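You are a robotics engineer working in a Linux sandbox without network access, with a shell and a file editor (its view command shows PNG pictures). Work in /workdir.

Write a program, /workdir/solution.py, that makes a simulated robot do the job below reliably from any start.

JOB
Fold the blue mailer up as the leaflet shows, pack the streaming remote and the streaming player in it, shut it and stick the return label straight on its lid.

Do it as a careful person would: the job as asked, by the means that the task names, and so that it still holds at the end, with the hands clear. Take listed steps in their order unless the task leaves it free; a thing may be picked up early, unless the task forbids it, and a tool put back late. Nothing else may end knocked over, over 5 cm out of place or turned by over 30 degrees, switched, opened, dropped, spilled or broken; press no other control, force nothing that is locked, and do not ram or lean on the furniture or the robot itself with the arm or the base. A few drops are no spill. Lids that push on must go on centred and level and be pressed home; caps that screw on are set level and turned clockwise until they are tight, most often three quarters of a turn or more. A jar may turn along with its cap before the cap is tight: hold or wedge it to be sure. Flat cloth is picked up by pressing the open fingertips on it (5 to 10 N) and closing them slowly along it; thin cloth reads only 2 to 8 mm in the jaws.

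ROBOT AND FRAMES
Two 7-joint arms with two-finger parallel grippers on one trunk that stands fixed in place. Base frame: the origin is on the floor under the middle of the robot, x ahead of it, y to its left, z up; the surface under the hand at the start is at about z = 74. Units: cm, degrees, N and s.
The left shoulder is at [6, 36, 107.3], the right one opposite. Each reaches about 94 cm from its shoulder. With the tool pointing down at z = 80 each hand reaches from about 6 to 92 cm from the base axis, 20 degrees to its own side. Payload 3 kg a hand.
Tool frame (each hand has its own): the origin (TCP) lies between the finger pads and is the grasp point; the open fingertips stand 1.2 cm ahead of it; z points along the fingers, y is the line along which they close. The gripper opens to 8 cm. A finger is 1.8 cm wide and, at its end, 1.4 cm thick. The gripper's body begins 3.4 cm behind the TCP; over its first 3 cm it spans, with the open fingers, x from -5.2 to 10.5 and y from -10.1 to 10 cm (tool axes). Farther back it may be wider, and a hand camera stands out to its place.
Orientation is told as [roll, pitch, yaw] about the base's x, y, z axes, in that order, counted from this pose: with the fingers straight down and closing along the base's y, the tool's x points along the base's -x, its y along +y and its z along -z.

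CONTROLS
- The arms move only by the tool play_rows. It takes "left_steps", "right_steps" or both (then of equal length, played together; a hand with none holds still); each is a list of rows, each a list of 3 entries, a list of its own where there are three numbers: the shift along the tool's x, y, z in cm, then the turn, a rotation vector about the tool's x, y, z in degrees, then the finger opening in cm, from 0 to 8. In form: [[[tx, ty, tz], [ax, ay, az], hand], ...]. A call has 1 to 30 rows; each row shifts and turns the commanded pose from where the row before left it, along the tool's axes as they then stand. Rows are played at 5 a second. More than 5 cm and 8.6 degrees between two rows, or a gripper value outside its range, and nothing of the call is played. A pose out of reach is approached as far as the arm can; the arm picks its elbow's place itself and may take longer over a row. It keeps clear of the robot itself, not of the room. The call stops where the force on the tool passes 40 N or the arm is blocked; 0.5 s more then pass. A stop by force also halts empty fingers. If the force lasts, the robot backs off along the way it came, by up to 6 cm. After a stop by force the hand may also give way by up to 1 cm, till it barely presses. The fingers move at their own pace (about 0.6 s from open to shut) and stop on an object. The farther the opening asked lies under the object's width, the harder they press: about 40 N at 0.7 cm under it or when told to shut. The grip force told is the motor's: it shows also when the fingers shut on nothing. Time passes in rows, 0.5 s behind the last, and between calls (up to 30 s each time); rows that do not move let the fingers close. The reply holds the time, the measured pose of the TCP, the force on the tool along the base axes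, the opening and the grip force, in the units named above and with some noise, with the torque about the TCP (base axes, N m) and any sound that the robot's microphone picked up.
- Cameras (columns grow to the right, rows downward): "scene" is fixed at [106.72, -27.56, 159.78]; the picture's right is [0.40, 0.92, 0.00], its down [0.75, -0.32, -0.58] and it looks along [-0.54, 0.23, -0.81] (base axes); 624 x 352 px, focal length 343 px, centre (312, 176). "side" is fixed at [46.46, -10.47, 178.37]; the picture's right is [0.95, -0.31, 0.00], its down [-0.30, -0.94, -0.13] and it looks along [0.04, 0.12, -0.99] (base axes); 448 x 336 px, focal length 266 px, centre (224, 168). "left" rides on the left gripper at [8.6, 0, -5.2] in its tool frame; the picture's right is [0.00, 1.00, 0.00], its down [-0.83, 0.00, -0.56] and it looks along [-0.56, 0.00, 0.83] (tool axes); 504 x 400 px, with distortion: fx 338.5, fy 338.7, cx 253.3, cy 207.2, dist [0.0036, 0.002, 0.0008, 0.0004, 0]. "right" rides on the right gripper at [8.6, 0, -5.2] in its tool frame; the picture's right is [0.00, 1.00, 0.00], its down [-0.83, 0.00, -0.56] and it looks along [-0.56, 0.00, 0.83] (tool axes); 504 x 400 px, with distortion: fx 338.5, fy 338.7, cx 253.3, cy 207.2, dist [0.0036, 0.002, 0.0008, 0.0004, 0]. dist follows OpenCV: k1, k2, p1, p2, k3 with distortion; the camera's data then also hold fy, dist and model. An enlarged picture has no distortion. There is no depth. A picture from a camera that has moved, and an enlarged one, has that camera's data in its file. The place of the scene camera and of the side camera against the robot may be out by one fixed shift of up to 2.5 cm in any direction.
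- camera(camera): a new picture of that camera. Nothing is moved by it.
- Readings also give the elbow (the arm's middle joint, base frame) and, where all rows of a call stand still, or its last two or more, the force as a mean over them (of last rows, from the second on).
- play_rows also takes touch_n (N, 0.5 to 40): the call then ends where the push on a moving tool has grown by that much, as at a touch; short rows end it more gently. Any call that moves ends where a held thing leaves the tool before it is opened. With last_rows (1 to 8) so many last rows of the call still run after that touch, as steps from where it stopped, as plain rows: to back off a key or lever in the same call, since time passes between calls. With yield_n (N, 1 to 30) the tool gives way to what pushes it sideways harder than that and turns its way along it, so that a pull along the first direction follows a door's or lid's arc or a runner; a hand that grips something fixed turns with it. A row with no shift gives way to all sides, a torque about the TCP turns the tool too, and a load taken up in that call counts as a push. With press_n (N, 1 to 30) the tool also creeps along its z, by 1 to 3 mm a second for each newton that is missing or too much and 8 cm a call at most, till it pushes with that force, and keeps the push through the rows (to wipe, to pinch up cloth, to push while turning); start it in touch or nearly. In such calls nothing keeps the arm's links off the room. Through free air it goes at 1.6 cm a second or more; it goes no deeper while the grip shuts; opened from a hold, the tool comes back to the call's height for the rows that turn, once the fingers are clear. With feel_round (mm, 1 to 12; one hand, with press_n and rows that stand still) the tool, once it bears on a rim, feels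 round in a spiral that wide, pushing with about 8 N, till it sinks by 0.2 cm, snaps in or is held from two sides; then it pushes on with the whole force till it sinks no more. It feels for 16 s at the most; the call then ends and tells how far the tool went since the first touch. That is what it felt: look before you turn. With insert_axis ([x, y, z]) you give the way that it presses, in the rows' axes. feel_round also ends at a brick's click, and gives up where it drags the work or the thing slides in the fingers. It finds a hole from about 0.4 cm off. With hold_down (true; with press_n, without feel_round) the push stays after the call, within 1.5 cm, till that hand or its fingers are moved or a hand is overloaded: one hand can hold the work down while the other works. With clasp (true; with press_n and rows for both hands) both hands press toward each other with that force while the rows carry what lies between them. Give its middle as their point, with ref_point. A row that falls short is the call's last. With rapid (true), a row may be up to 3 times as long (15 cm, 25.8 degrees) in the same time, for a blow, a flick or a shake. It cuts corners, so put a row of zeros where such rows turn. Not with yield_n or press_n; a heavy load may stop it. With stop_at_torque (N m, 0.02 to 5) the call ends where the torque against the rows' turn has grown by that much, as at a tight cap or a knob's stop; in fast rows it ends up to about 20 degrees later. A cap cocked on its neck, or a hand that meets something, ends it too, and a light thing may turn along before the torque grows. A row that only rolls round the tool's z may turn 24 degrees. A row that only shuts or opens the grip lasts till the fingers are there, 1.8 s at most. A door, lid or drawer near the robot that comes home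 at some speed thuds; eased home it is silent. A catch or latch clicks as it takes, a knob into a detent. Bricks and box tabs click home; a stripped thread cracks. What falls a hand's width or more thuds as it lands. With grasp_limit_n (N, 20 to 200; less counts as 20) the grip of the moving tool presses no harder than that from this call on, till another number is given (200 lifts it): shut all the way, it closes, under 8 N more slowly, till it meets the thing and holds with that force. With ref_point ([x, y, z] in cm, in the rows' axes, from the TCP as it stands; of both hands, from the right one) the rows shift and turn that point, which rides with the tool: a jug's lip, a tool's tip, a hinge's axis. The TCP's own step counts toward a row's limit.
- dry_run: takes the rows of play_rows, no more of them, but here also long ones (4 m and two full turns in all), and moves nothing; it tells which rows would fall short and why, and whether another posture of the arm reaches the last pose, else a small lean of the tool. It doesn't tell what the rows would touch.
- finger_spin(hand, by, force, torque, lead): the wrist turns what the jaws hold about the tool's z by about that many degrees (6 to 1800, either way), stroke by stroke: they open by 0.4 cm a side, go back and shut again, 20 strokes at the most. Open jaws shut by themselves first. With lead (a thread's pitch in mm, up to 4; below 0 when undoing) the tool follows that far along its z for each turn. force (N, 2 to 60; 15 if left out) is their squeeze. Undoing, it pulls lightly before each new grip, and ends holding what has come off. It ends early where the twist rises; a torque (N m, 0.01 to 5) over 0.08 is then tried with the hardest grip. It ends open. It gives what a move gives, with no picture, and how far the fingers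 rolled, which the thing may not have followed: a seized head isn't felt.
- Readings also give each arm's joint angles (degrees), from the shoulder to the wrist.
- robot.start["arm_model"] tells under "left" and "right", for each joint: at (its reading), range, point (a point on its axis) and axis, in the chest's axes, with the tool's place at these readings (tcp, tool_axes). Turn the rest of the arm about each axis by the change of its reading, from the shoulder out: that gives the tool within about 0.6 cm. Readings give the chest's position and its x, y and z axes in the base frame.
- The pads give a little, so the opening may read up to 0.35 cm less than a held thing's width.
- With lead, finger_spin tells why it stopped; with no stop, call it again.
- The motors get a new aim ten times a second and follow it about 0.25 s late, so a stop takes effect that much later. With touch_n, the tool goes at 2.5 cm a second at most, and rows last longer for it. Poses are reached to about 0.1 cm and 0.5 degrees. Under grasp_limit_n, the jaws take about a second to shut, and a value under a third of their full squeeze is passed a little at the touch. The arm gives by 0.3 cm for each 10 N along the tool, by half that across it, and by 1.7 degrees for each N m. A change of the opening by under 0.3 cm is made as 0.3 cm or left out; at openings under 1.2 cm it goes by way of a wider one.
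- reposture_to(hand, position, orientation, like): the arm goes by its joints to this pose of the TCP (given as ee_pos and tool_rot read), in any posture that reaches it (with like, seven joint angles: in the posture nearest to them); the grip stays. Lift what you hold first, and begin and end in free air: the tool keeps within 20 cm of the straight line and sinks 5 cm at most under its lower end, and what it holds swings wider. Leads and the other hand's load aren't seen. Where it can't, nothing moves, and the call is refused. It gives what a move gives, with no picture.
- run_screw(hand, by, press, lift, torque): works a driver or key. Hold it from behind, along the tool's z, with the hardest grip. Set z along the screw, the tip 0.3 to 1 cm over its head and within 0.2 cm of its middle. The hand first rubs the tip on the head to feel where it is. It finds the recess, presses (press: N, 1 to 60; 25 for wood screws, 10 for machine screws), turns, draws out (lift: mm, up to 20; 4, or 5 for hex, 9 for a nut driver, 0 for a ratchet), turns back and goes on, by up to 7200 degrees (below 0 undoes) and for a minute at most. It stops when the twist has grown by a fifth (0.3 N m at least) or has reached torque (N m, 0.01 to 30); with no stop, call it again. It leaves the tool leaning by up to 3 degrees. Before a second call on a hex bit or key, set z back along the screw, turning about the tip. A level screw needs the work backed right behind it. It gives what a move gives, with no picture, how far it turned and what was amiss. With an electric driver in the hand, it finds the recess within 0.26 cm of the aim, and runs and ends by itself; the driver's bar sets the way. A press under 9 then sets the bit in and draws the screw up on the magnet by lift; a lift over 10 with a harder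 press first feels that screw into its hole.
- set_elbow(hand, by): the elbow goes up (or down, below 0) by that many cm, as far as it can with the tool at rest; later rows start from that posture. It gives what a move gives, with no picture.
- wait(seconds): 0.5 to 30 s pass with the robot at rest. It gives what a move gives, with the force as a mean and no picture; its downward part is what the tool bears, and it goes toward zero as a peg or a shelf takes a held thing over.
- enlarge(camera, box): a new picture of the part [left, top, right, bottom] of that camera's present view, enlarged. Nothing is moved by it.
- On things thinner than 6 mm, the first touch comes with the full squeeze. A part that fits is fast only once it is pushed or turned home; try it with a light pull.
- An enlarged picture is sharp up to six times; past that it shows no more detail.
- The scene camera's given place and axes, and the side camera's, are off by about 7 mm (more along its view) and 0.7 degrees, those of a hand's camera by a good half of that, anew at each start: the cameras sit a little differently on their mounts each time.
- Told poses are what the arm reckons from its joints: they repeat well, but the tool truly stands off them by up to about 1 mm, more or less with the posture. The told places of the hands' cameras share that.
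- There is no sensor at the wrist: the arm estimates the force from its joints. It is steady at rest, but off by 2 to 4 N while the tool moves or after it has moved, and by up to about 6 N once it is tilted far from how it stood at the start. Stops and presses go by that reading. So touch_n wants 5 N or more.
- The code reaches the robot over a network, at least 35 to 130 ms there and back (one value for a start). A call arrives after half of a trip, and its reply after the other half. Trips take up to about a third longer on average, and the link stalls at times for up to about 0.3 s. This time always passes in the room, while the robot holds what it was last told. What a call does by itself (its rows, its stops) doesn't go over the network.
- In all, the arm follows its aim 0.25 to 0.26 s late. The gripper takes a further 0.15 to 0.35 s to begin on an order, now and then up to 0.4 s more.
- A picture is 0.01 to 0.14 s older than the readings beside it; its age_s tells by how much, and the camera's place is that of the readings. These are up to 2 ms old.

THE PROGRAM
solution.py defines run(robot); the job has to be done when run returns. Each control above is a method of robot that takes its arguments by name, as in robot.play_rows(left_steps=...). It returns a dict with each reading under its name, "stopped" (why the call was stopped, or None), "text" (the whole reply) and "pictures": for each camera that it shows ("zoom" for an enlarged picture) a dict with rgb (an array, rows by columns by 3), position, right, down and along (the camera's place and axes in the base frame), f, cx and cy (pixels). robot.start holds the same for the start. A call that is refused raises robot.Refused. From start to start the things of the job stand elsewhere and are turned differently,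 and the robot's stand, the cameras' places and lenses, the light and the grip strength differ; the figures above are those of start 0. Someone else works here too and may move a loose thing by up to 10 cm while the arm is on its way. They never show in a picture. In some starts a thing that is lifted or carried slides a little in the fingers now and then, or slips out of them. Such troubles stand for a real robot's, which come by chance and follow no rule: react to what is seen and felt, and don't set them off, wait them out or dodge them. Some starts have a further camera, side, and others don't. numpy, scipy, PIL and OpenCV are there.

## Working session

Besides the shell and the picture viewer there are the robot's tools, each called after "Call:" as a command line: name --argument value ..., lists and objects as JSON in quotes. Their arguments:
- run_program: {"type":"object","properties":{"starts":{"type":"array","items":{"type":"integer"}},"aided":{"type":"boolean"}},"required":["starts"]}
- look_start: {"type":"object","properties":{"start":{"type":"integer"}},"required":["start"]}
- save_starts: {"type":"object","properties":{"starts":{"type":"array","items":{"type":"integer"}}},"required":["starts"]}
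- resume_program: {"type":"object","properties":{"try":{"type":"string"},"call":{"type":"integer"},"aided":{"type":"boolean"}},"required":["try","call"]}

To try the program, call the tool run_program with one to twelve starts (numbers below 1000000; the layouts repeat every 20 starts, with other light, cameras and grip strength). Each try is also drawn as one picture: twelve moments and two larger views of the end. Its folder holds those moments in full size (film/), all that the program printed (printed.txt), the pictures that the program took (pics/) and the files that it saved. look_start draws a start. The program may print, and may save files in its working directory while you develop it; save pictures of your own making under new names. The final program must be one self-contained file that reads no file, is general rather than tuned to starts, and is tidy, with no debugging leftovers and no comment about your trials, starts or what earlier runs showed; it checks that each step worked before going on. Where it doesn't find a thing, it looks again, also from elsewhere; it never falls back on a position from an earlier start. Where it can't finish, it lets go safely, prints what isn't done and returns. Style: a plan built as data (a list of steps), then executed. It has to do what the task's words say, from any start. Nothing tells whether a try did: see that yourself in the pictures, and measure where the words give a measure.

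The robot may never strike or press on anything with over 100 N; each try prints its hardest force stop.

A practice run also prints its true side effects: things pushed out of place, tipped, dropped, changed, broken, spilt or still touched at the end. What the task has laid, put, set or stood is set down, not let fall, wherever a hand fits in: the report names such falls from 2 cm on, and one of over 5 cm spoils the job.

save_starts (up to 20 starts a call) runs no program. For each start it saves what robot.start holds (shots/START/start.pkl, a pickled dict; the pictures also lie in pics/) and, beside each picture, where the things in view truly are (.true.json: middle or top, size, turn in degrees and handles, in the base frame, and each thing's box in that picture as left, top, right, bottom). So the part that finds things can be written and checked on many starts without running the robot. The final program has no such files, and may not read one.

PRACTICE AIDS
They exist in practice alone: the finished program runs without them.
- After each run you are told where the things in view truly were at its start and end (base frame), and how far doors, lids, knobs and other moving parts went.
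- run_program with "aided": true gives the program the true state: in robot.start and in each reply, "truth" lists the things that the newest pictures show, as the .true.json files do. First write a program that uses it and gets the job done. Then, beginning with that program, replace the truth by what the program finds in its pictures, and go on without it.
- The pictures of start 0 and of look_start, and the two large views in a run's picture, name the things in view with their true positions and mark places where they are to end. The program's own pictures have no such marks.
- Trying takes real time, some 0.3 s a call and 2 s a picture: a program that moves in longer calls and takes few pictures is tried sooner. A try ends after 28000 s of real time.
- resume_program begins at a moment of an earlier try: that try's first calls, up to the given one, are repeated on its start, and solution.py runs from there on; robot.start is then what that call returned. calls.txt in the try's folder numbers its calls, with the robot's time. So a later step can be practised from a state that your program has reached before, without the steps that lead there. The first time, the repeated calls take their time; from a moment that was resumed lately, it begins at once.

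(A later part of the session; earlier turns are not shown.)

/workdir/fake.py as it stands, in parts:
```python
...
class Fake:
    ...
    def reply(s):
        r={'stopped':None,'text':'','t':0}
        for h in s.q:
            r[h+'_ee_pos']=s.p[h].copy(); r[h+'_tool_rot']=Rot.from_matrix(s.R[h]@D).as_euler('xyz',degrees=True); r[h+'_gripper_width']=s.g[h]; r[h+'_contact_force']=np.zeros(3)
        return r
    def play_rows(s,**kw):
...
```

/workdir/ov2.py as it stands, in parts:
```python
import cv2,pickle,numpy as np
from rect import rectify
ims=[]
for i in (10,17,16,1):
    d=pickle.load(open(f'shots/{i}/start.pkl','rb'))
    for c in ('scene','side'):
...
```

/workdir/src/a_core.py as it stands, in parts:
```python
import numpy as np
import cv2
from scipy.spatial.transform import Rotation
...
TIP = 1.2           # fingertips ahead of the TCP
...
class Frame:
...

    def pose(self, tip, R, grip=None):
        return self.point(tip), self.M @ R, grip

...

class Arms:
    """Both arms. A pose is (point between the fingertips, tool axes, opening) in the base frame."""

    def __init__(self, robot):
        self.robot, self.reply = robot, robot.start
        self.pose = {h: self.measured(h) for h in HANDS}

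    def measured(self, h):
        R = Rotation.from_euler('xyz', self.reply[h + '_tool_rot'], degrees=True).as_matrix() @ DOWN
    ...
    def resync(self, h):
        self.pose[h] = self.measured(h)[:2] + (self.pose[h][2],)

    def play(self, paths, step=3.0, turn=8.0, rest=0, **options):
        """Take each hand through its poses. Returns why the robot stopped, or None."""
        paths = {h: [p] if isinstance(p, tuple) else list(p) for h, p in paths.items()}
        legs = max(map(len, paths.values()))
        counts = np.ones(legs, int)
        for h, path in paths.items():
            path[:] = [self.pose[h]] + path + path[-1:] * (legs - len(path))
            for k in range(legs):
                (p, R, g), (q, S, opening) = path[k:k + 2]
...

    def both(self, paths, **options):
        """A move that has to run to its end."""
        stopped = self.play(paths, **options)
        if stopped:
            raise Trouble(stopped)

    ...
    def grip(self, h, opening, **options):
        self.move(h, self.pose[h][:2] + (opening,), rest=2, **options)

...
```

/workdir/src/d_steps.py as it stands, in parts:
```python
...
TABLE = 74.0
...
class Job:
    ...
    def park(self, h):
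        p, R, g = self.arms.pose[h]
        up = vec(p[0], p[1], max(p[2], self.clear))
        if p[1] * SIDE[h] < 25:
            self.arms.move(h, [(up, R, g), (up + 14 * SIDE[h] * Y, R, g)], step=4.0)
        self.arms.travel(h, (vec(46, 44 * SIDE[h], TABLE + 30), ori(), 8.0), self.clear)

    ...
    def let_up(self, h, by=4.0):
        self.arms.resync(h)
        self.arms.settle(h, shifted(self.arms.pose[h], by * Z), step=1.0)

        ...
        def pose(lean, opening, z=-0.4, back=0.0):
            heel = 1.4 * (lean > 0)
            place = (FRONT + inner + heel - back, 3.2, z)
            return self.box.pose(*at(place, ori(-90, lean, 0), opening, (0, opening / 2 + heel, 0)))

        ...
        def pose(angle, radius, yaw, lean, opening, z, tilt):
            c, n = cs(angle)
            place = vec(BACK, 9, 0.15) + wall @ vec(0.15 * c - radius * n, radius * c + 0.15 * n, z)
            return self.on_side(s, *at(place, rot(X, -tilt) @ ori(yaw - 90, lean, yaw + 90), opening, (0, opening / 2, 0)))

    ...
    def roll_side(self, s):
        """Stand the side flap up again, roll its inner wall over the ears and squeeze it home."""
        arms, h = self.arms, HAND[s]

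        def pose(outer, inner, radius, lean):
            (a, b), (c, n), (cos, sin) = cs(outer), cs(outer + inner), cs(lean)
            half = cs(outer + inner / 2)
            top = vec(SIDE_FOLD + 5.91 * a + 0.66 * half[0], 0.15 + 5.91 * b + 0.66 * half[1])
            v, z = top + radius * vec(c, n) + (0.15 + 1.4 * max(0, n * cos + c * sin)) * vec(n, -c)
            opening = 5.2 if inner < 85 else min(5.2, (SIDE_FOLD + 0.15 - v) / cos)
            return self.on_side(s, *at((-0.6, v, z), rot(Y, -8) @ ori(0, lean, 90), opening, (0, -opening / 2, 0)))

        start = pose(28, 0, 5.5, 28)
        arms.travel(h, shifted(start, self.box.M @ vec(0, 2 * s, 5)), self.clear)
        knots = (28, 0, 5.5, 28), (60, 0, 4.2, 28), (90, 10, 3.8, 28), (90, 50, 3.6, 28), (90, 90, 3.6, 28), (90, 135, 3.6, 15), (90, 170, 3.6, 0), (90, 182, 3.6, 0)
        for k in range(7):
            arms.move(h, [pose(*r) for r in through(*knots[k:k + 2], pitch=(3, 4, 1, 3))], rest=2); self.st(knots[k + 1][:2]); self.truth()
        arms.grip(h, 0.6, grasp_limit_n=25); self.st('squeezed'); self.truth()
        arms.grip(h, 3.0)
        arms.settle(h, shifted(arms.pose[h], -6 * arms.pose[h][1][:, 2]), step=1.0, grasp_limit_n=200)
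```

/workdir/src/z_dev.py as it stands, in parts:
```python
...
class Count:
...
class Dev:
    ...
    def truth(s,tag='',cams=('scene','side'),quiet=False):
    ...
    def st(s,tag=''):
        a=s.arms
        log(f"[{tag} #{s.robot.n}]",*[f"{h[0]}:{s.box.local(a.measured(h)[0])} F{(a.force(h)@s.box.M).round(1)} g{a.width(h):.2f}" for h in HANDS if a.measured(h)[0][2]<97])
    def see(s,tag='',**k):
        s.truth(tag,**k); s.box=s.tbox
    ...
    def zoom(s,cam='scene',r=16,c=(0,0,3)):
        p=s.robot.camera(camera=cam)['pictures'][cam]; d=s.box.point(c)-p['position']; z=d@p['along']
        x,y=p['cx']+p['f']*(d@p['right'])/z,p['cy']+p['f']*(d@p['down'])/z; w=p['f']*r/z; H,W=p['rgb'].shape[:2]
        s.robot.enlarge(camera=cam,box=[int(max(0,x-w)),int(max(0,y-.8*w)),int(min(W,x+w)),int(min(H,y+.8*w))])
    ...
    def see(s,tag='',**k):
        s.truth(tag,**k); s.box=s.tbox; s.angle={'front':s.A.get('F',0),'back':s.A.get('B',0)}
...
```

Call:
resume_program --try "043_start12" --call 220 --aided true

```text
start 12: the program crashed; ended at 387 s after 56 calls; force stops 0; side effects: rp box front is still touched; rp box right inner is still touched; picture: runs/044_start12/film.png
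truly, at the start (base frame, cm): blue mailer middle [55.3, -5.3, 74.1], turned -87.0 degrees; streaming remote middle [47.3, 25.4, 74.8], turned -68.0 degrees; blue mailer inside top [55.7, -5.3, 74.3], turned -87.0 degrees; streaming player middle [65.1, 24.0, 74.8], turned -109.0 degrees; return label middle [59.4, -44.0, 81.5], turned -78.0 degrees; blue mailer right inner wall middle [56.2, -24.1, 74.1], turned to 0.0 degrees (shut 90.0, open 0.0); blue mailer right wall top middle [56.1, -20.9, 74.1], turned to 0.0 degrees (shut 90.0, open 0.0); blue mailer right outer wall middle [55.9, -17.6, 74.1], turned to -0.0 degrees (shut 90.0, open 0.0); blue mailer right front ear middle [47.7, -17.1, 74.1], turned to -0.0 degrees (shut 90.0, open 0.0); blue mailer right back ear middle [64.1, -16.3, 74.1], turned to 0.0 degrees (shut 90.0, open 0.0); label feeder middle [63.4, -43.1, 77.7], turned -78.0 degrees; blue mailer front wall middle [47.0, -5.8, 74.1], turned to 0.0 degrees (shut 90.0, open 0.0); blue mailer right lid wing middle [72.4, -14.8, 74.1], turned to 0.0 degrees (shut 90.0, open 0.0); blue mailer left inner wall middle [54.3, 13.5, 74.1], turned to 0.0 degrees (shut 90.0, open 0.0); blue mailer back wall middle [63.6, -4.9, 74.1], turned to -0.0 degrees (shut 90.0, open 0.0); blue mailer left wall top middle [54.5, 10.2, 74.1], turned to 0.0 degrees (shut 90.0, open 0.0)
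truly, at the end (base frame, cm): blue mailer middle [55.0, -2.6, 74.2], turned -90.0 degrees; streaming remote middle [47.3, 25.4, 74.8], turned -68.0 degrees; blue mailer inside top [55.4, -2.6, 74.4], turned -90.0 degrees; streaming player middle [65.1, 24.0, 74.8], turned -109.0 degrees; return label middle [59.4, -44.0, 81.5], turned -78.0 degrees; blue mailer right inner wall middle [55.0, -9.6, 78.6], turned to 89.1 degrees (shut 90.0, open 0.0); blue mailer right wall top middle [55.1, -11.9, 80.3], turned to 45.8 degrees (shut 90.0, open 0.0); blue mailer right outer wall middle [55.0, -12.0, 77.1], turned to 87.9 degrees (shut 90.0, open 0.0); blue mailer right front ear middle [52.0, -11.6, 77.0], turned to 89.3 degrees (shut 90.0, open 0.0); blue mailer left front ear middle [52.0, 6.6, 77.1], turned to 85.0 degrees (shut 90.0, open 0.0); blue mailer right back ear middle [59.4, -11.7, 77.7], turned to 88.5 degrees (shut 90.0, open 0.0); blue mailer front wall middle [49.6, -2.6, 77.1], turned to 89.3 degrees (shut 90.0, open 0.0); blue mailer left outer wall middle [55.0, 8.9, 76.3], turned to 44.3 degrees (shut 90.0, open 0.0); blue mailer left wall top middle [55.0, 11.2, 78.6], turned to 1.2 degrees (shut 90.0, open 0.0); blue mailer left back ear middle [59.6, 7.4, 77.7], turned to 65.9 degrees (shut 90.0, open 0.0); blue mailer back wall middle [61.7, -2.6, 76.9], turned to 65.7 degrees (shut 90.0, open 0.0)
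truly, parts that move: blue mailer right inner wall turns from 90 (shut) to 0 (open) degrees: 0 at the start, 0 to 89.1 on the way, 89.1 at the end; blue mailer right wall top turns from 90 (shut) to 0 (open) degrees: 0 at the start, 0 to 64.5 on the way, 45.8 at the end; blue mailer right outer wall turns from 90 (shut) to 0 (open) degrees: -0 at the start, -0 to 96.2 on the way, 87.9 at the end; blue mailer right front ear turns from 90 (shut) to 0 (open) degrees: -0 at the start, -0.3 to 156.2 on the way, 89.3 at the end; blue mailer right back ear turns from 90 (shut) to 0 (open) degrees: 0 at the start, -1.3 to 123.9 on the way, 88.5 at the end; blue mailer front wall turns from 90 (shut) to 0 (open) degrees: 0 at the start, 0 to 89.3 on the way, 89.3 at the end; blue mailer right lid wing turns from 90 (shut) to 0 (open) degrees: 0 at the start, 0 to 0 on the way, 0 at the end; blue mailer left inner wall turns from 90 (shut) to 0 (open) degrees: 0 at the start, 0 to 6.8 on the way, 1.3 at the end
Traceback (most recent call last):
  File "solution.py", line 514, in run
    J.roll_side(-1); J.park('right'); J.see('rolled'); J.zoom(); J.zoom('side')
    ~~~~~~~~~~~^^^^
  File "solution.py", line 433, in roll_side
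    arms.move(h, [pose(*r) for r in through(*knots[k:k + 2], pitch=(3, 4, 1, 3))], rest=2); self.st(knots[k + 1][:2]); self.truth()
    ~~~~~~~~~^^^^^^^^^^^^^^^^^^^^^^^^^^^^^^^^^^^^^^^^^^^^^^^^^^^^^^^^^^^^^^^^^^^^^^^^^^^^^
  File "solution.py", line 131, in move
    self.both({h: path}, **options)
    ~~~~~~~~~^^^^^^^^^^^^^^^^^^^^^^
  File "solution.py", line 128, in both
    raise Trouble(stopped)
<run_path>.Trouble: stopped in row 15 (right hand): the held thing left the tool; the commanded pose is now the measured one
```

```bash
cd /workdir; ./lg
```

```text
/workdir/runs/044_start12
  <start #2> B=66 F=72 LFE=79 LO=47 RBE=65 RFE=81 lid=7 | box [55.88 -6.92] -2.1 z 74.1 tilt 0
  <free #8> RBE=65 RFE=81 | box [56.08 -6.89] -1.0 z 74.1 tilt 0
  <pinched #15> B=66 F=72 LBE=66 LFE=79 LO=46 RBE=65 RFE=81 lid=7 | box [55.01 -2.78] 0.0 z 74.2 tilt 1
[rolled #16] l:[-6.51  6.3   4.22] F[ 1.3 -3.   1.3] g0.29
  <rolled #18> B=67 F=72 LBE=66 LFE=79 LO=46 RBE=65 RFE=81 lid=7 | box [54.91 -2.78] -0.6 z 75.4 tilt 7
[under #20] l:[-6.51  6.31  4.21] F[ 2.  -2.4  2. ] g0.29 r:[ -0.4  -15.84   4.71] F[ 0.4  3.3 -2.5] g7.96
[level #21] l:[-6.5   5.81  3.82] F[ 1.  -2.7  2.2] g0.29 r:[ -0.39 -15.81   4.68] F[ 0.1  3.  -2.7] g7.96
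  <level #23> F=72 LBE=66 LFE=79 LO=46 RBE=65 RFE=81 RI=5 RO=13 RT=6 | box [55.   -2.87] 0.0 z 74.3 tilt 1
[45 #24] l:[-6.51  5.86  3.8 ] F[ 0.6 -0.6  1.6] g0.29 r:[ -0.38 -13.3    7.33] F[ 1.1  1.2 -1.6] g6.01
  < #26> F=72 LFE=79 LO=46 RBE=65 RFE=81 RI=7 RO=38 RT=8 | box [55.  -2.8] 0.0 z 74.3 tilt 1
[70 #27] l:[-6.51  5.86  3.8 ] F[0.9 0.1 1.6] g0.29 r:[ -0.38 -10.64   8.28] F[ 1.7 -0.  -1.1] g3.56
  < #29> F=72 LFE=79 LO=46 RBE=79 RFE=81 RI=4 RO=68 RT=5 | box [55.   -2.77] 0.0 z 74.2 tilt 1
[96 #30] l:[-6.53  5.87  3.83] F[0.5 1.3 1.8] g0.29 r:[-0.38 -6.95  8.49] F[ 0.4 -1.3 -0.3] g2.49
  < #32> F=72 LFE=79 LO=46 RBE=105 RFE=109 RI=5 RO=96 RT=8 | box [55.   -2.75] 0.1 z 74.3 tilt 1
  <right up #35> F=72 LBE=66 LFE=79 LO=46 RFE=81 RO=47 | box [54.98 -2.81] -0.3 z 74.2 tilt 1
  <upright #40> F=88 LBE=66 LFE=84 LO=44 RBE=65 RO=45 | box [55.1  -2.65] -0.1 z 74.2 tilt 1
[(60, 0) #44] l:[-5.52  5.86  3.95] F[ 2.1 -1.   2.1] g0.29 r:[ -0.45 -18.35   7.5 ] F[ 1.6  1.2 -2.5] g5.19
  < #46> F=89 LBE=66 LFE=85 LO=44 RBE=74 RFE=87 RO=60 | box [54.98 -2.66] -0.4 z 74.2 tilt 1
[(90, 10) #47] l:[-5.51  5.87  3.96] F[ 1.8 -0.3  3.1] g0.29 r:[ -0.43 -12.1    9.45] F[ 0.6 -0.7 -2.8] g5.17
  < #49> F=89 LBE=66 LFE=85 LO=44 RBE=90 RFE=90 RI=5 RO=90 RT=6 | box [55.   -2.63] -0.0 z 74.2 tilt 1
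[(90, 50) #50] l:[-5.52  5.9   3.95] F[1.9 0.1 2.2] g0.29 r:[-0.46 -8.93  8.03] F[ 0.  -0.2 -0.3] g5.17
  < #52> F=89 LBE=66 LFE=85 LO=44 RBE=93 RFE=90 RI=13 RO=90 RT=37 | box [55.  -2.6] 0.0 z 74.2 tilt 1
[(90, 90) #53] l:[-5.51  5.87  3.91] F[ 1.5 -1.1  0.1] g0.29 r:[-0.42 -7.37  5.62] F[2.  1.2 1.4] g4.82
  < #55> F=89 LBE=66 LFE=85 LO=44 RBE=99 RFE=90 RI=24 RO=90 RT=64 | box [55.08 -2.59] 0.3 z 74.2 tilt 0
  STOP@56 stopped in row 15 (right hand): the held thing left the tool; the commanded pose is now the measured one
```

```bash
cd /workdir; python3 - <<'E'
s=open('src/a_core.py').read()
i=s.index("    def play(self"); j=s.index("    def both(self")
s=s[:i]+'''    def split(self, paths, step, turn):
        """The poses of each path, one for each row, with all hands in step."""
        paths = {h: [p] if isinstance(p, tuple) else list(p) for h, p in paths.items()}
        poses = {h: [self.pose[h]] for h in paths}
        for k in range(max(map(len, paths.values()))):
            legs = {h: (poses[h][-1], path[min(k, len(path) - 1)]) for h, path in paths.items()}
            spins = {h: Rotation.from_matrix(a[1].T @ b[1]).as_rotvec() for h, (a, b) in legs.items()}
            n = int(np.ceil(max(max(np.linalg.norm(tcp(b) - tcp(a)) / step, np.degrees(np.linalg.norm(spins[h])) / turn, 1)
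                                for h, (a, b) in legs.items())))
            for h, ((p, R, g), (q, _, opening)) in legs.items():
                poses[h] += [(p + (q - p) * f, R @ Rotation.from_rotvec(spins[h] * f).as_matrix(), g + (opening - g) * f)
                             for f in np.arange(1, n + 1) / n]
        return {h: path[1:] for h, path in poses.items()}

    def play(self, paths, step=3.0, turn=8.0, rest=0, again=0, **options):
        """Take each hand through its poses, going on `again` times after a stop. Returns why it stopped for good, or None."""
        poses = {h: path + path[-1:] * rest for h, path in self.split(paths, step, turn).items()}
        while all(poses.values()):
            rows = {h + '_steps': [row(a, b) for a, b in zip([self.pose[h]] + path, path[:30])] for h, path in poses.items()}
            self.reply = self.robot.play_rows(**rows, **options)
            stopped = self.reply['stopped']
            found = re.search(r'row (\\d+)', stopped or '')
            done = int(found[1]) - 1 if found else 30
            for h, path in poses.items():
                self.pose[h], poses[h] = path[:done + bool(found)][-1], path[done:]
            if stopped:
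                for h in poses:
                    self.resync(h)
                if not (again and found):
                    return stopped
                again -= 1
                poses = {h: lead + poses[h][1:] for h, lead in self.split({h: p[0] for h, p in poses.items()}, 0.3, 2.0).items()}
        return None

'''+s[j:]
s=s.replace("import numpy as np\n","import re\n\nimport numpy as np\n")
s=s.replace('''class Arms:''','''def tcp(pose):
    return pose[0] - TIP * pose[1][:, 2]


def row(a, b):
    """The row that takes a hand from one pose to the next."""
    spin = Rotation.from_matrix(a[1].T @ b[1]).as_rotvec(degrees=True)
    return [((tcp(b) - tcp(a)) @ a[1]).round(5).tolist(), spin.round(5).tolist(), float(np.clip(b[2], 0, 8))]


class Arms:''')
s=s.replace("def pose(self, tip, R, grip=None):","def pose(self, tip, R, grip):")
open('src/a_core.py','w').write(s)
s=open('src/d_steps.py').read()
s=s.replace("pitch=(3, 4, 1, 3))], rest=2);","pitch=(3, 4, 1, 3))], rest=2, again=4);")
s=s.replace("self.st(knots[k + 1][:2]); self.truth()","self.st(knots[k + 1][:2]); self.truth(); k>2 and self.zoom(r=9,c=(0,7*s,3))")
s=s.replace("arms.grip(h, 0.6, grasp_limit_n=25)","arms.grip(h, 0.6, again=3)").replace(", step=1.0, grasp_limit_n=200)",", step=1.0)")
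open('src/d_steps.py','w').write(s)
E
sed -i 's/G\[.Job.\].st=/G["Job"].zoom=G["Job"].st=/' fake.py
grep -n "" runs/044_start12/calls.txt | sed -n '255,266p'
cat > src/y_run.py <<'E'


def run(robot):
    robot=Count(robot)
    J=type('J',(Job,Dev),{})(robot); arms=J.arms
    J.see('start'); J.edge=36; J.clear=TABLE+13
    J.holder=1; arms.pose['left']=arms.pose['left'][:2]+(0.,)
    J.roll_side(-1); J.park('right'); J.see('rolled'); J.zoom(); J.zoom('side')
E
./mk
```

```text
255:255 364.2 s camera
256:256 364.3 s camera
257:257 364.3 s enlarge
258:258 366.3 s play_rows
259:259 366.4 s camera
260:260 366.5 s camera
261:261 366.6 s camera
262:262 366.6 s enlarge
263:263 368.6 s play_rows
264:264 372.2 s play_rows
265:265 372.2 s camera
266:266 372.3 s camera
```

```bash
cd /workdir && cat src/a_core.py && cat src/d_steps.py
```

```text
import re

import numpy as np
import cv2
from scipy.spatial.transform import Rotation

HANDS = ('left', 'right')
SIDE = {'left': 1, 'right': -1}
HAND = {1: 'left', -1: 'right'}
X, Y, Z = np.eye(3)
DOWN = np.diag([-1.0, 1.0, -1.0])
TIP = 1.2           # fingertips ahead of the TCP


class Trouble(Exception):
    """A step did not come out as it should."""


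def vec(*a):
    return np.array(a, float)


def cs(deg):
    return np.cos(np.radians(deg)), np.sin(np.radians(deg))


def rot(axis, deg):
    axis = np.asarray(axis, float)
    return Rotation.from_rotvec(axis / np.linalg.norm(axis) * np.radians(deg)).as_matrix()


def ori(yaw=0.0, lean=0.0, to=0.0):
    """Fingers down, turned by yaw; then the body leaned by `lean` toward the azimuth `to`."""
    c, s = cs(to)
    return rot([-s, c, 0], lean) @ rot(Z, yaw) @ DOWN


def wrap(deg, middle=0.0, period=360.0):
    return (deg - middle + period / 2) % period - period / 2 + middle


class Frame:
    """A place and a turn about the vertical."""

    def __init__(self, origin, yaw):
        self.o, self.yaw, self.M = np.array(origin, float), float(yaw), rot(Z, yaw)

    def point(self, p):
        return self.o + np.asarray(p, float) @ self.M.T

    def local(self, p):
        return (np.asarray(p, float) - self.o) @ self.M

    def pose(self, tip, R, grip):
        return self.point(tip), self.M @ R, grip

    def sub(self, origin, yaw):
        return Frame(self.point(origin), self.yaw + yaw)


def at(place, R, grip, part):
    """The pose that puts `part` (tool axes, from between the fingertips) at `place`."""
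    return np.asarray(place, float) - R @ np.asarray(part, float), R, grip


def shifted(pose, by, grip=None):
    return pose[0] + np.asarray(by, float), pose[1], pose[2] if grip is None else grip


def tcp(pose):
    return pose[0] - TIP * pose[1][:, 2]


def row(a, b):
    """The row that takes a hand from one pose to the next."""
    spin = Rotation.from_matrix(a[1].T @ b[1]).as_rotvec(degrees=True)
    return [((tcp(b) - tcp(a)) @ a[1]).round(5).tolist(), spin.round(5).tolist(), float(np.clip(b[2], 0, 8))]


class Arms:
    """Both arms. A pose is (point between the fingertips, tool axes, opening) in the base frame."""

    def __init__(self, robot):
        self.robot, self.reply = robot, robot.start
        self.pose = {h: self.measured(h) for h in HANDS}

    def measured(self, h):
        R = Rotation.from_euler('xyz', self.reply[h + '_tool_rot'], degrees=True).as_matrix() @ DOWN
        return np.array(self.reply[h + '_ee_pos']) + TIP * R[:, 2], R, float(np.clip(self.width(h), 0, 8))

    def width(self, h):
        return self.reply[h + '_gripper_width']

    def force(self, h):
        return np.array(self.reply[h + '_contact_force'])

    def resync(self, h):
        self.pose[h] = self.measured(h)[:2] + (self.pose[h][2],)

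    def split(self, paths, step, turn):
        """The poses of each path, one for each row, with all hands in step."""
        paths = {h: [p] if isinstance(p, tuple) else list(p) for h, p in paths.items()}
        poses = {h: [self.pose[h]] for h in paths}
        for k in range(max(map(len, paths.values()))):
            legs = {h: (poses[h][-1], path[min(k, len(path) - 1)]) for h, path in paths.items()}
            spins = {h: Rotation.from_matrix(a[1].T @ b[1]).as_rotvec() for h, (a, b) in legs.items()}
            n = int(np.ceil(max(max(np.linalg.norm(tcp(b) - tcp(a)) / step, np.degrees(np.linalg.norm(spins[h])) / turn, 1)
                                for h, (a, b) in legs.items())))
            for h, ((p, R, g), (q, _, opening)) in legs.items():
                poses[h] += [(p + (q - p) * f, R @ Rotation.from_rotvec(spins[h] * f).as_matrix(), g + (opening - g) * f)
                             for f in np.arange(1, n + 1) / n]
        return {h: path[1:] for h, path in poses.items()}

    def play(self, paths, step=3.0, turn=8.0, rest=0, again=0, **options):
        """Take each hand through its poses, going on `again` times after a stop. Returns why it stopped for good, or None."""
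        poses = {h: path + path[-1:] * rest for h, path in self.split(paths, step, turn).items()}
        while all(poses.values()):
            rows = {h + '_steps': [row(a, b) for a, b in zip([self.pose[h]] + path, path[:30])] for h, path in poses.items()}
            self.reply = self.robot.play_rows(**rows, **options)
            stopped = self.reply['stopped']
            found = re.search(r'row (\d+)', stopped or '')
            done = int(found[1]) - 1 if found else 30
            for h, path in poses.items():
                self.pose[h], poses[h] = path[:done + bool(found)][-1], path[done:]
            if stopped:
                for h in poses:
                    self.resync(h)
                if not (again and found):
                    return stopped
                again -= 1
                poses = {h: lead + poses[h][1:] for h, lead in self.split({h: p[0] for h, p in poses.items()}, 0.3, 2.0).items()}
        return None

    def both(self, paths, **options):
        """A move that has to run to its end."""
        stopped = self.play(paths, **options)
        if stopped:
            raise Trouble(stopped)

    def move(self, h, path, **options):
        self.both({h: path}, **options)

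    def settle(self, h, path, **options):
        """A move that ends in free air, where the measured place is taken as the commanded one."""
        self.move(h, path, rest=2, **options)
        self.pose[h] = (self.measured(h)[0],) + self.pose[h][1:]

    def grip(self, h, opening, **options):
        self.move(h, self.pose[h][:2] + (opening,), rest=2, **options)

    @staticmethod
    def heading(h, R):
        """The tool's yaw, counted within the range that this wrist turns through."""
        x, y, z, w = Rotation.from_matrix(R @ DOWN).as_quat()
        return wrap(np.degrees(2 * np.arctan2(z, w)), -90.0 * SIDE[h] - 15 * SIDE[h])

    def travel(self, h, goal, height):
        """Up to `height`, across while turning the way the wrist allows, and down to the goal."""
        p, R, g = self.pose[h]
        q, S, opening = goal
        top = vec(p[0], p[1], max(p[2], height))
        over = vec(q[0], q[1], max(q[2], height))
        a, b = self.heading(h, R), self.heading(h, S)
        lean = [Rotation.from_matrix(T @ ori(yaw).T).as_rotvec() for T, yaw in ((R, a), (S, b))]
        path = [(top, R, g)]
        n = int(abs(b - a) // 45) + 1
        for f in np.arange(1, n + 1) / n:
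            tilt = Rotation.from_rotvec(lean[0] + (lean[1] - lean[0]) * f).as_matrix()
            path.append((top + (over - top) * f, tilt @ ori(a + (b - a) * f), opening))
        self.settle(h, path + [goal], step=4.0)


FINGER = 0.9        # half a finger's width
PAD = 1.8           # length of a finger's pad
TABLE = 74.0
FRONT, BACK, SIDE_FOLD = -5.41, 5.39, 9.33


def through(*knots, pitch):
    """Rows of numbers that run through the knots, in steps of at most `pitch` in each column."""
    rows = [np.array(knots[0], float)]
    for a, b in zip(knots, knots[1:]):
        n = int(np.max(np.abs(np.subtract(b, a)) / pitch)) + 1
        rows += list(np.linspace(a, b, n + 1)[1:])
    return rows


class Flap:
    """A flap seen from its hinge: x runs along the hinge, y out along the flat flap."""

    def __init__(self, frame, length, opening, lead=1, flip=False):
        self.frame, self.length, self.opening, self.lead, self.flip = frame, length, opening, lead, flip

    def corner(self, finger, out, z, yaw=0.0, roll=0.0, lean=0.0, up=0.0):
        """The pose with one finger's inward corner (or a point `up` its side) at (out, z)."""
        w = finger * self.lead * (self.opening / 2 + 1.3)
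        R = rot(X, -lean) @ rot(Z, -self.lead * yaw) @ rot(Y, -self.lead * roll) @ ori(-90)
        tip = vec(w * cs(yaw)[0], out, z) - R @ vec(-FINGER, w, -up)
        return self.frame.pose(tip, R @ rot(Z, 180 * self.flip), self.opening)

    def edge(self, angle, lean, up, off=0.0):
        """The pose with the flap's edge, at `angle`, lying `up` the side of the fingers."""
        c, s = cs(angle)
        return self.corner(0, self.length * c + off, 0.15 + self.length * s, lean=lean, up=up)

    def arc(self, *knots, pitch=4.0):
        """Poses that push the flap's outer face; each knot is (angle, radius, lean, yaw)."""
        path = []
        for angle, radius, lean, yaw in through(*knots, pitch=(pitch, 1, 5, 6)):
            c, s = cs(angle)
            path.append(self.corner(0, radius * c + 0.15 * s, 0.15 + radius * s - 0.15 * c, yaw, 0, lean))
        return path


class Job:
    def __init__(self, robot):
        self.robot, self.arms = robot, Arms(robot)
        self.clear = TABLE + 12

    def park(self, h):
        p, R, g = self.arms.pose[h]
        up = vec(p[0], p[1], max(p[2], self.clear))
        if p[1] * SIDE[h] < 25:
            self.arms.move(h, [(up, R, g), (up + 14 * SIDE[h] * Y, R, g)], step=4.0)
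        self.arms.travel(h, (vec(46, 44 * SIDE[h], TABLE + 30), ori(), 8.0), self.clear)

    def hold_down(self, h, tip, R, opening, force=14.0):
        """Press the card on the table at `tip` (box frame) and keep pressing."""
        arms = self.arms
        low = np.abs(R[2, 0]) * FINGER + np.abs(R[2, 1]) * (opening / 2 + 1.4)
        pose = self.box.pose(vec(*tip, 0.4 + low), R, opening)
        arms.travel(h, shifted(pose, 1.2 * Z), self.clear)
        arms.move(h, pose, step=0.15, rest=1)
        arms.move(h, pose, rest=8, press_n=force, hold_down=True)

    def let_up(self, h, by=4.0):
        self.arms.resync(h)
        self.arms.settle(h, shifted(self.arms.pose[h], by * Z), step=1.0)

    def on_side(self, s, tip, R, opening):
        """A pose given for the box's left side, mirrored if s is -1."""
        mirror = np.diag([1.0, s, 1.0])
        return self.box.pose(mirror @ tip, mirror @ R @ mirror, opening)

    def astride_front(self, s, angle, opening=0.0):
        """The hand at the end s of the front wall, with the wall standing at `angle`."""
        fold = rot(Y, angle - 90)
        return self.on_side(s, vec(FRONT, 3.1 + self.outward / 10, 0.15) + 3.8 * fold @ Z, fold @ ori(-90, self.outward, 90), opening)

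    def pinch_front(self, s, outward=29):
        """Take the front wall by its faces."""
        arms, h = self.arms, HAND[s]
        self.outward = outward
        self.held = float(np.clip(self.angle['front'], 73, 90))
        pose = self.astride_front(s, self.held, 5.0)
        arms.travel(h, shifted(pose, -4.5 * pose[1][:, 2]), self.clear)
        arms.settle(h, pose, step=1.0)
        arms.move(h, pose[:2] + (1.5,))
        arms.grip(h, 0.0)
        if not 0.1 < arms.width(h) < 0.6 and not self.fake:
            raise Trouble('the front wall is not between the fingers')
        self.holder = s

    def lean_front(self, angle):
        rows = through((self.held,), (angle,), pitch=4)
        self.arms.move(HAND[self.holder], [self.astride_front(self.holder, a) for a, in rows], rest=1)
        self.held = angle

    def slide(self, *goals):
        """Draw the pinched box over the table through these places."""
        path = []
        for row in through(*[(*f.o, f.yaw) for f in (self.box, *goals)], pitch=(0.7, 0.7, 1, 2.5))[1:]:
            self.box = Frame(row[:3], row[3])
            path.append(self.astride_front(self.holder, self.held))
        self.arms.move(HAND[self.holder], path, rest=1)

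    def unpinch(self):
        arms, h = self.arms, HAND[self.holder]
        arms.move(h, [arms.pose[h][:2] + (g,) for g in (1, 2, 3, 4, 5)], rest=2)
        arms.settle(h, shifted(arms.pose[h], -5 * arms.pose[h][1][:, 2]), step=1.5)
        self.holder = None

    def drag(self, *goals):
        """Draw the flat blank over the table with a fingertip on each outer wall."""
        arms = self.arms

        def poses(box, z):
            return {h: (box.point((0, 12.3 * SIDE[h], z)), ori(-90 * SIDE[h]), 0.0) for h in HANDS}

        for h in HANDS:
            arms.travel(h, poses(self.box, 1.5)[h], self.clear)
        arms.both(poses(self.box, 0.0), step=0.2, rest=2); self.st('pressed')
        frames = [self.box, *goals]
        rows = through(*[(*f.o, f.yaw) for f in frames], pitch=(0.45, 0.45, 1, 1.5))[1:]
        arms.both({h: [poses(Frame(r[:3], r[3]), 0.0)[h] for r in rows] for h in HANDS}, rest=1); self.st('dragged')
        arms.both(poses(goals[-1], 3.0), step=0.5)
        self.box = goals[-1]

    # ------------------------------------------------------------ folding

    def raise_front(self):
        """One finger holds the floor while the other, beyond the table's edge, rolls the wall up."""
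        arms, h, inner = self.arms, 'left', 2.0

        def pose(lean, opening, z=-0.4, back=0.0):
            heel = 1.4 * (lean > 0)
            place = (FRONT + inner + heel - back, 3.2, z)
            return self.box.pose(*at(place, ori(-90, lean, 0), opening, (0, opening / 2 + heel, 0)))

        def bearing(angle):
            """The pose with the upper corner of the outer pad on the wall, 5 cm from its crease."""
            leans = np.arange(-17, 30.1, 0.5)
            (c, s), (cos, sin), heel = cs(leans), cs(angle), 1.4 * (leans > 0)
            u, z = inner + heel + PAD * s, PAD * c
            span = (u * sin + z * cos + 0.15) / np.maximum(c * sin - s * cos, 1e-3)
            k = np.argmin(np.abs((z + span * s) * sin - (u - span * c) * cos - 5.0))
            return pose(leans[k], float(np.clip(span[k] - heel[k], 1.4, 8)))

        arms.travel(h, pose(-17, 8, 6, 1.6), self.clear)
        arms.move(h, [pose(-17, 8, 0.9, 1.6), pose(-17, 8, 0.7)], step=0.8)
        arms.move(h, pose(-17, 8), step=0.2, rest=1); self.st('down')
        arms.move(h, pose(-17, 7.2), rest=3); self.st('closed')
        arms.move(h, [bearing(a) for a in range(4, 61, 3)], rest=1); self.st('58'); self.truth('58')
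        arms.move(h, [bearing(a) for a in range(61, 92, 3)], rest=1); self.st('91'); self.truth('91')
        arms.move(h, [bearing(a) for a in range(94, 119, 3)], rest=2); self.st('118'); self.truth('118')
        arms.move(h, [pose(*r) for r in through((30, 1.6, -0.4), (28, 5, -0.1), (18, 8, 0.5), pitch=(2, .5, 1))], rest=2); self.st('open')
        arms.settle(h, pose(18, 8, 7), step=1.0)

    def raise_back(self):
        """Tip the blank over the table's edge so that the lid rises, get under it and bend it up."""
        arms, h = self.arms, 'left'
        press = self.box.pose(vec(0.5, 4, -0.05), ori(-90), 6.0)
        arms.travel(h, shifted(press, 1.5 * Z), self.clear)
        arms.move(h, press, step=0.2, rest=1); self.st('pressed')
        way = vec(self.edge + 0.5 - self.box.o[0], 0, 0)
        level = shifted(press, way * 1.1)
        arms.move(h, level, step=0.4, rest=1); self.st('drawn'); self.see('drawn')
        edge = vec(self.edge, 0, TABLE)
        tipped = [(edge + rot(Y, -a) @ (level[0] - edge), rot(Y, -a) @ level[1], 6.0) for a in range(13)]
        arms.move(h, tipped, rest=1); self.st('tipped'); self.truth('tipped')
        flap = Flap(self.box.sub((BACK, -4, 0), -90), 21.66, 0.0, lead=-1, flip=True)
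        arms.travel('right', flap.edge(7, 18, 1.5, 2.0), self.clear)
        arms.move('right', flap.edge(7, 18, 1.5), step=0.5); self.st('under')
        arms.move('right', flap.edge(14, 20, 2.2), step=0.5)
        arms.move(h, tipped[::-1], rest=1); self.st('level'); self.truth('level')
        lift = [flap.edge(b, 20 + (b - 14) * 0.25, 2.2, -0.3) for b in np.arange(14, 53, 2)]
        arms.move('right', lift); self.st(52); self.truth(52)
        arms.move('right', lift[::-2] + [flap.edge(12, 18, 2.2, 2.0)]); self.truth('down')
        self.park('right')
        way = vec(max(self.edge + 2, 41) - self.box.o[0], 0, 0)
        arms.move(h, shifted(level, way * 1.1), step=0.4, rest=1); self.st('drawn'); self.see('drawn')
        self.let_up(h, 7)

    def crease_back(self):
        arms = self.arms
        self.hold_down('left', (0, 17.5), ori(-90, 20, 90), 7.0, 20); self.see('held')
        flap = Flap(self.box.sub((BACK, 0, 0), -90), 21.66, 0.0, lead=-1, flip=True)
        arms.travel('right', flap.edge(7, 16, 1.5, 2.0), self.clear)
        arms.move('right', flap.edge(7, 16, 1.5), step=0.5)
        arms.move('right', [flap.edge(b, 16 + (b - 8) * 0.22, 2.2, -0.3) for b in np.arange(10, 63, 2.5)]); self.st(62); self.truth(62)
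        arms.move('right', flap.arc((64, 19.3, 28, 0), (100, 18.6, 30, 0), pitch=2.5)); self.st(100); self.truth(100)
        arms.move('right', flap.arc((100, 18.6, 30, 0), (112, 13, 30, 0), (130, 13, 15, 0), pitch=2.5)); self.st(130); self.truth(130)
        arms.move('right', flap.arc((130, 13, 15, 0), (149, 13, 15, 0), pitch=2.5)); self.st(149); self.truth(149)
        arms.move('right', flap.arc((149, 13, 15, 0), (130, 13, 15, 0), (112, 13, 30, 0), (95, 19, 30, 0), (66, 19.5, 28, 0), (62, 25, 15, 0)))
        self.clear = TABLE + 26
        self.let_up('left')

    def fold_back_ear(self, s):
        """Turn the ear in with the rear pad, passing under the lid's wing."""
        wall = rot(Y, 90 - self.angle['back'])

        def pose(angle, radius, yaw, lean, opening, z, tilt):
            c, n = cs(angle)
            place = vec(BACK, 9, 0.15) + wall @ vec(0.15 * c - radius * n, radius * c + 0.15 * n, z)
            return self.on_side(s, *at(place, rot(X, -tilt) @ ori(yaw - 90, lean, yaw + 90), opening, (0, opening / 2, 0)))

        arms, h = self.arms, HAND[s]
        knots = ((-22, 4.4, 0, 25, 8, 1.4, 0), (0, 3.9, 0, 25, 8, 1.2, 0), (25, 4, 32, 20, 8, 1.2, 0), (50, 4, 60, 9, 6.5, 1.3, 0),
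                 (75, 4, 78, 7, 3.5, 1.8, 10), (100, 4, 85, 7, 2, 2.3, 22), (122, 4.6, 88, 7, 1.8, 2.5, 26))
        start = pose(*knots[0])
        arms.travel(h, shifted(start, self.box.M @ vec(0, 3.5 * s, 5)), self.clear)
        arms.move(h, [shifted(start, self.box.M @ vec(0, 2 * s, 0)), start], step=1.0); self.st('at')
        for k in range(6):
            arms.move(h, [pose(*r) for r in through(*knots[k:k + 2], pitch=(5, 1, 6, 5, 1, 1, 4))]); self.st(knots[k + 1][0]); self.truth()
        arms.move(h, [pose(*r) for r in through(knots[-1], (85, 4, 85, 7, 3, 3, 20), (80, 4, 85, 7, 3, 7.5, 15), pitch=(8, 1, 6, 5, 1, 1, 4))])

    def fold_front_ear(self, s):
        """Turn the ear in with the shut fingers."""
        wall = rot(Y, self.held - 90)

        def pose(angle, z):
            c, n = cs(angle)
            off = 0.15 + 1.4 * abs(c) + FINGER * abs(n)
            place = vec(FRONT, 9, 0.15) + wall @ vec(3.5 * n - off * c, 3.5 * c + off * n, z)
            return self.on_side(s, place, wall @ ori(-90, 12, 90), 0.0)

        arms, h = self.arms, HAND[s]
        arms.travel(h, pose(-20, 8), self.clear)
        arms.move(h, pose(-20, 2.2), step=1.0)
        for a, b in ((-20, 90), (90, 145)):
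            arms.move(h, [pose(*r) for r in through((a, 2.2), (b, 2.2), pitch=(5, 1))]); self.st(b); self.truth()
        arms.move(h, [pose(*r) for r in through((145, 2.2), (70, 2.2), (50, 4), (50, 8), pitch=(8, 1))])

    def raise_side(self, s):
        """Roll the box so that the side flap leaves the table, get a pad under it and stand it up."""
        arms, h, holder = self.arms, HAND[s], HAND[-s]
        level, pivot = arms.pose[holder], self.box.point((0, -SIDE_FOLD * s, 0))
        turns = [rot(self.box.M[:, 0], s * a) for a in np.linspace(0, 7, 8)]
        rolled = [(pivot + R @ (level[0] - pivot), R @ level[1], 0.0) for R in turns]

        def pose(angle, radius, lean, opening):
            c, n = cs(angle)
            place = vec(-0.3, SIDE_FOLD + radius * c + 0.15 * n, 0.15 + radius * n - 0.15 * c)
            return self.on_side(s, *at(place, ori(0, lean, 90), opening, (0, opening / 2, -PAD)))

        arms.move(holder, rolled, rest=1); self.st('rolled'); self.truth('rolled')
        start = pose(15, 11.6, 38, 8)
        out = self.box.M @ vec(0, 2.5 * s, 0)
        arms.travel(h, shifted(start, out + 3 * Z), self.clear)
        arms.move(h, [shifted(start, out - 0.4 * Z), shifted(start, -0.4 * Z), pose(19, 11.3, 38, 8)], step=0.5); self.st('under')
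        arms.move(holder, rolled[::-1], rest=1); self.st('level'); self.truth('level')
        knots = (19, 11.3, 38, 8), (45, 10.3, 32, 6), (70, 10, 20, 3.5), (96, 10, 10, 2.5)
        for k in range(3):
            arms.move(h, [pose(*r) for r in through(*knots[k:k + 2], pitch=(3, 1, 5, 1))]); self.st(knots[k + 1][0]); self.truth()
        arms.move(h, [pose(*r) for r in through(knots[3], knots[2], (40, 11, 25, 7), (40, 17, 25, 7), pitch=(5, 1.5, 5, 1))])

    def roll_side(self, s):
        """Stand the side flap up again, roll its inner wall over the ears and squeeze it home."""
        arms, h = self.arms, HAND[s]

        def pose(outer, inner, radius, lean):
            (a, b), (c, n), (cos, sin) = cs(outer), cs(outer + inner), cs(lean)
            half = cs(outer + inner / 2)
            top = vec(SIDE_FOLD + 5.91 * a + 0.66 * half[0], 0.15 + 5.91 * b + 0.66 * half[1])
            v, z = top + radius * vec(c, n) + (0.15 + 1.4 * max(0, n * cos + c * sin)) * vec(n, -c)
            opening = 5.2 if inner < 85 else min(5.2, (SIDE_FOLD + 0.15 - v) / cos)
            return self.on_side(s, *at((-0.6, v, z), rot(Y, -8) @ ori(0, lean, 90), opening, (0, -opening / 2, 0)))

        start = pose(28, 0, 5.5, 28)
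        arms.travel(h, shifted(start, self.box.M @ vec(0, 2 * s, 5)), self.clear)
        knots = (28, 0, 5.5, 28), (60, 0, 4.2, 28), (90, 10, 3.8, 28), (90, 50, 3.6, 28), (90, 90, 3.6, 28), (90, 135, 3.6, 15), (90, 170, 3.6, 0), (90, 182, 3.6, 0)
        for k in range(7):
            arms.move(h, [pose(*r) for r in through(*knots[k:k + 2], pitch=(3, 4, 1, 3))], rest=2, again=4); self.st(knots[k + 1][:2]); self.truth(); k>2 and self.zoom(r=9,c=(0,7*s,3))
        arms.grip(h, 0.6, again=3); self.st('squeezed'); self.truth()
        arms.grip(h, 3.0)
        arms.settle(h, shifted(arms.pose[h], -6 * arms.pose[h][1][:, 2]), step=1.0)
```

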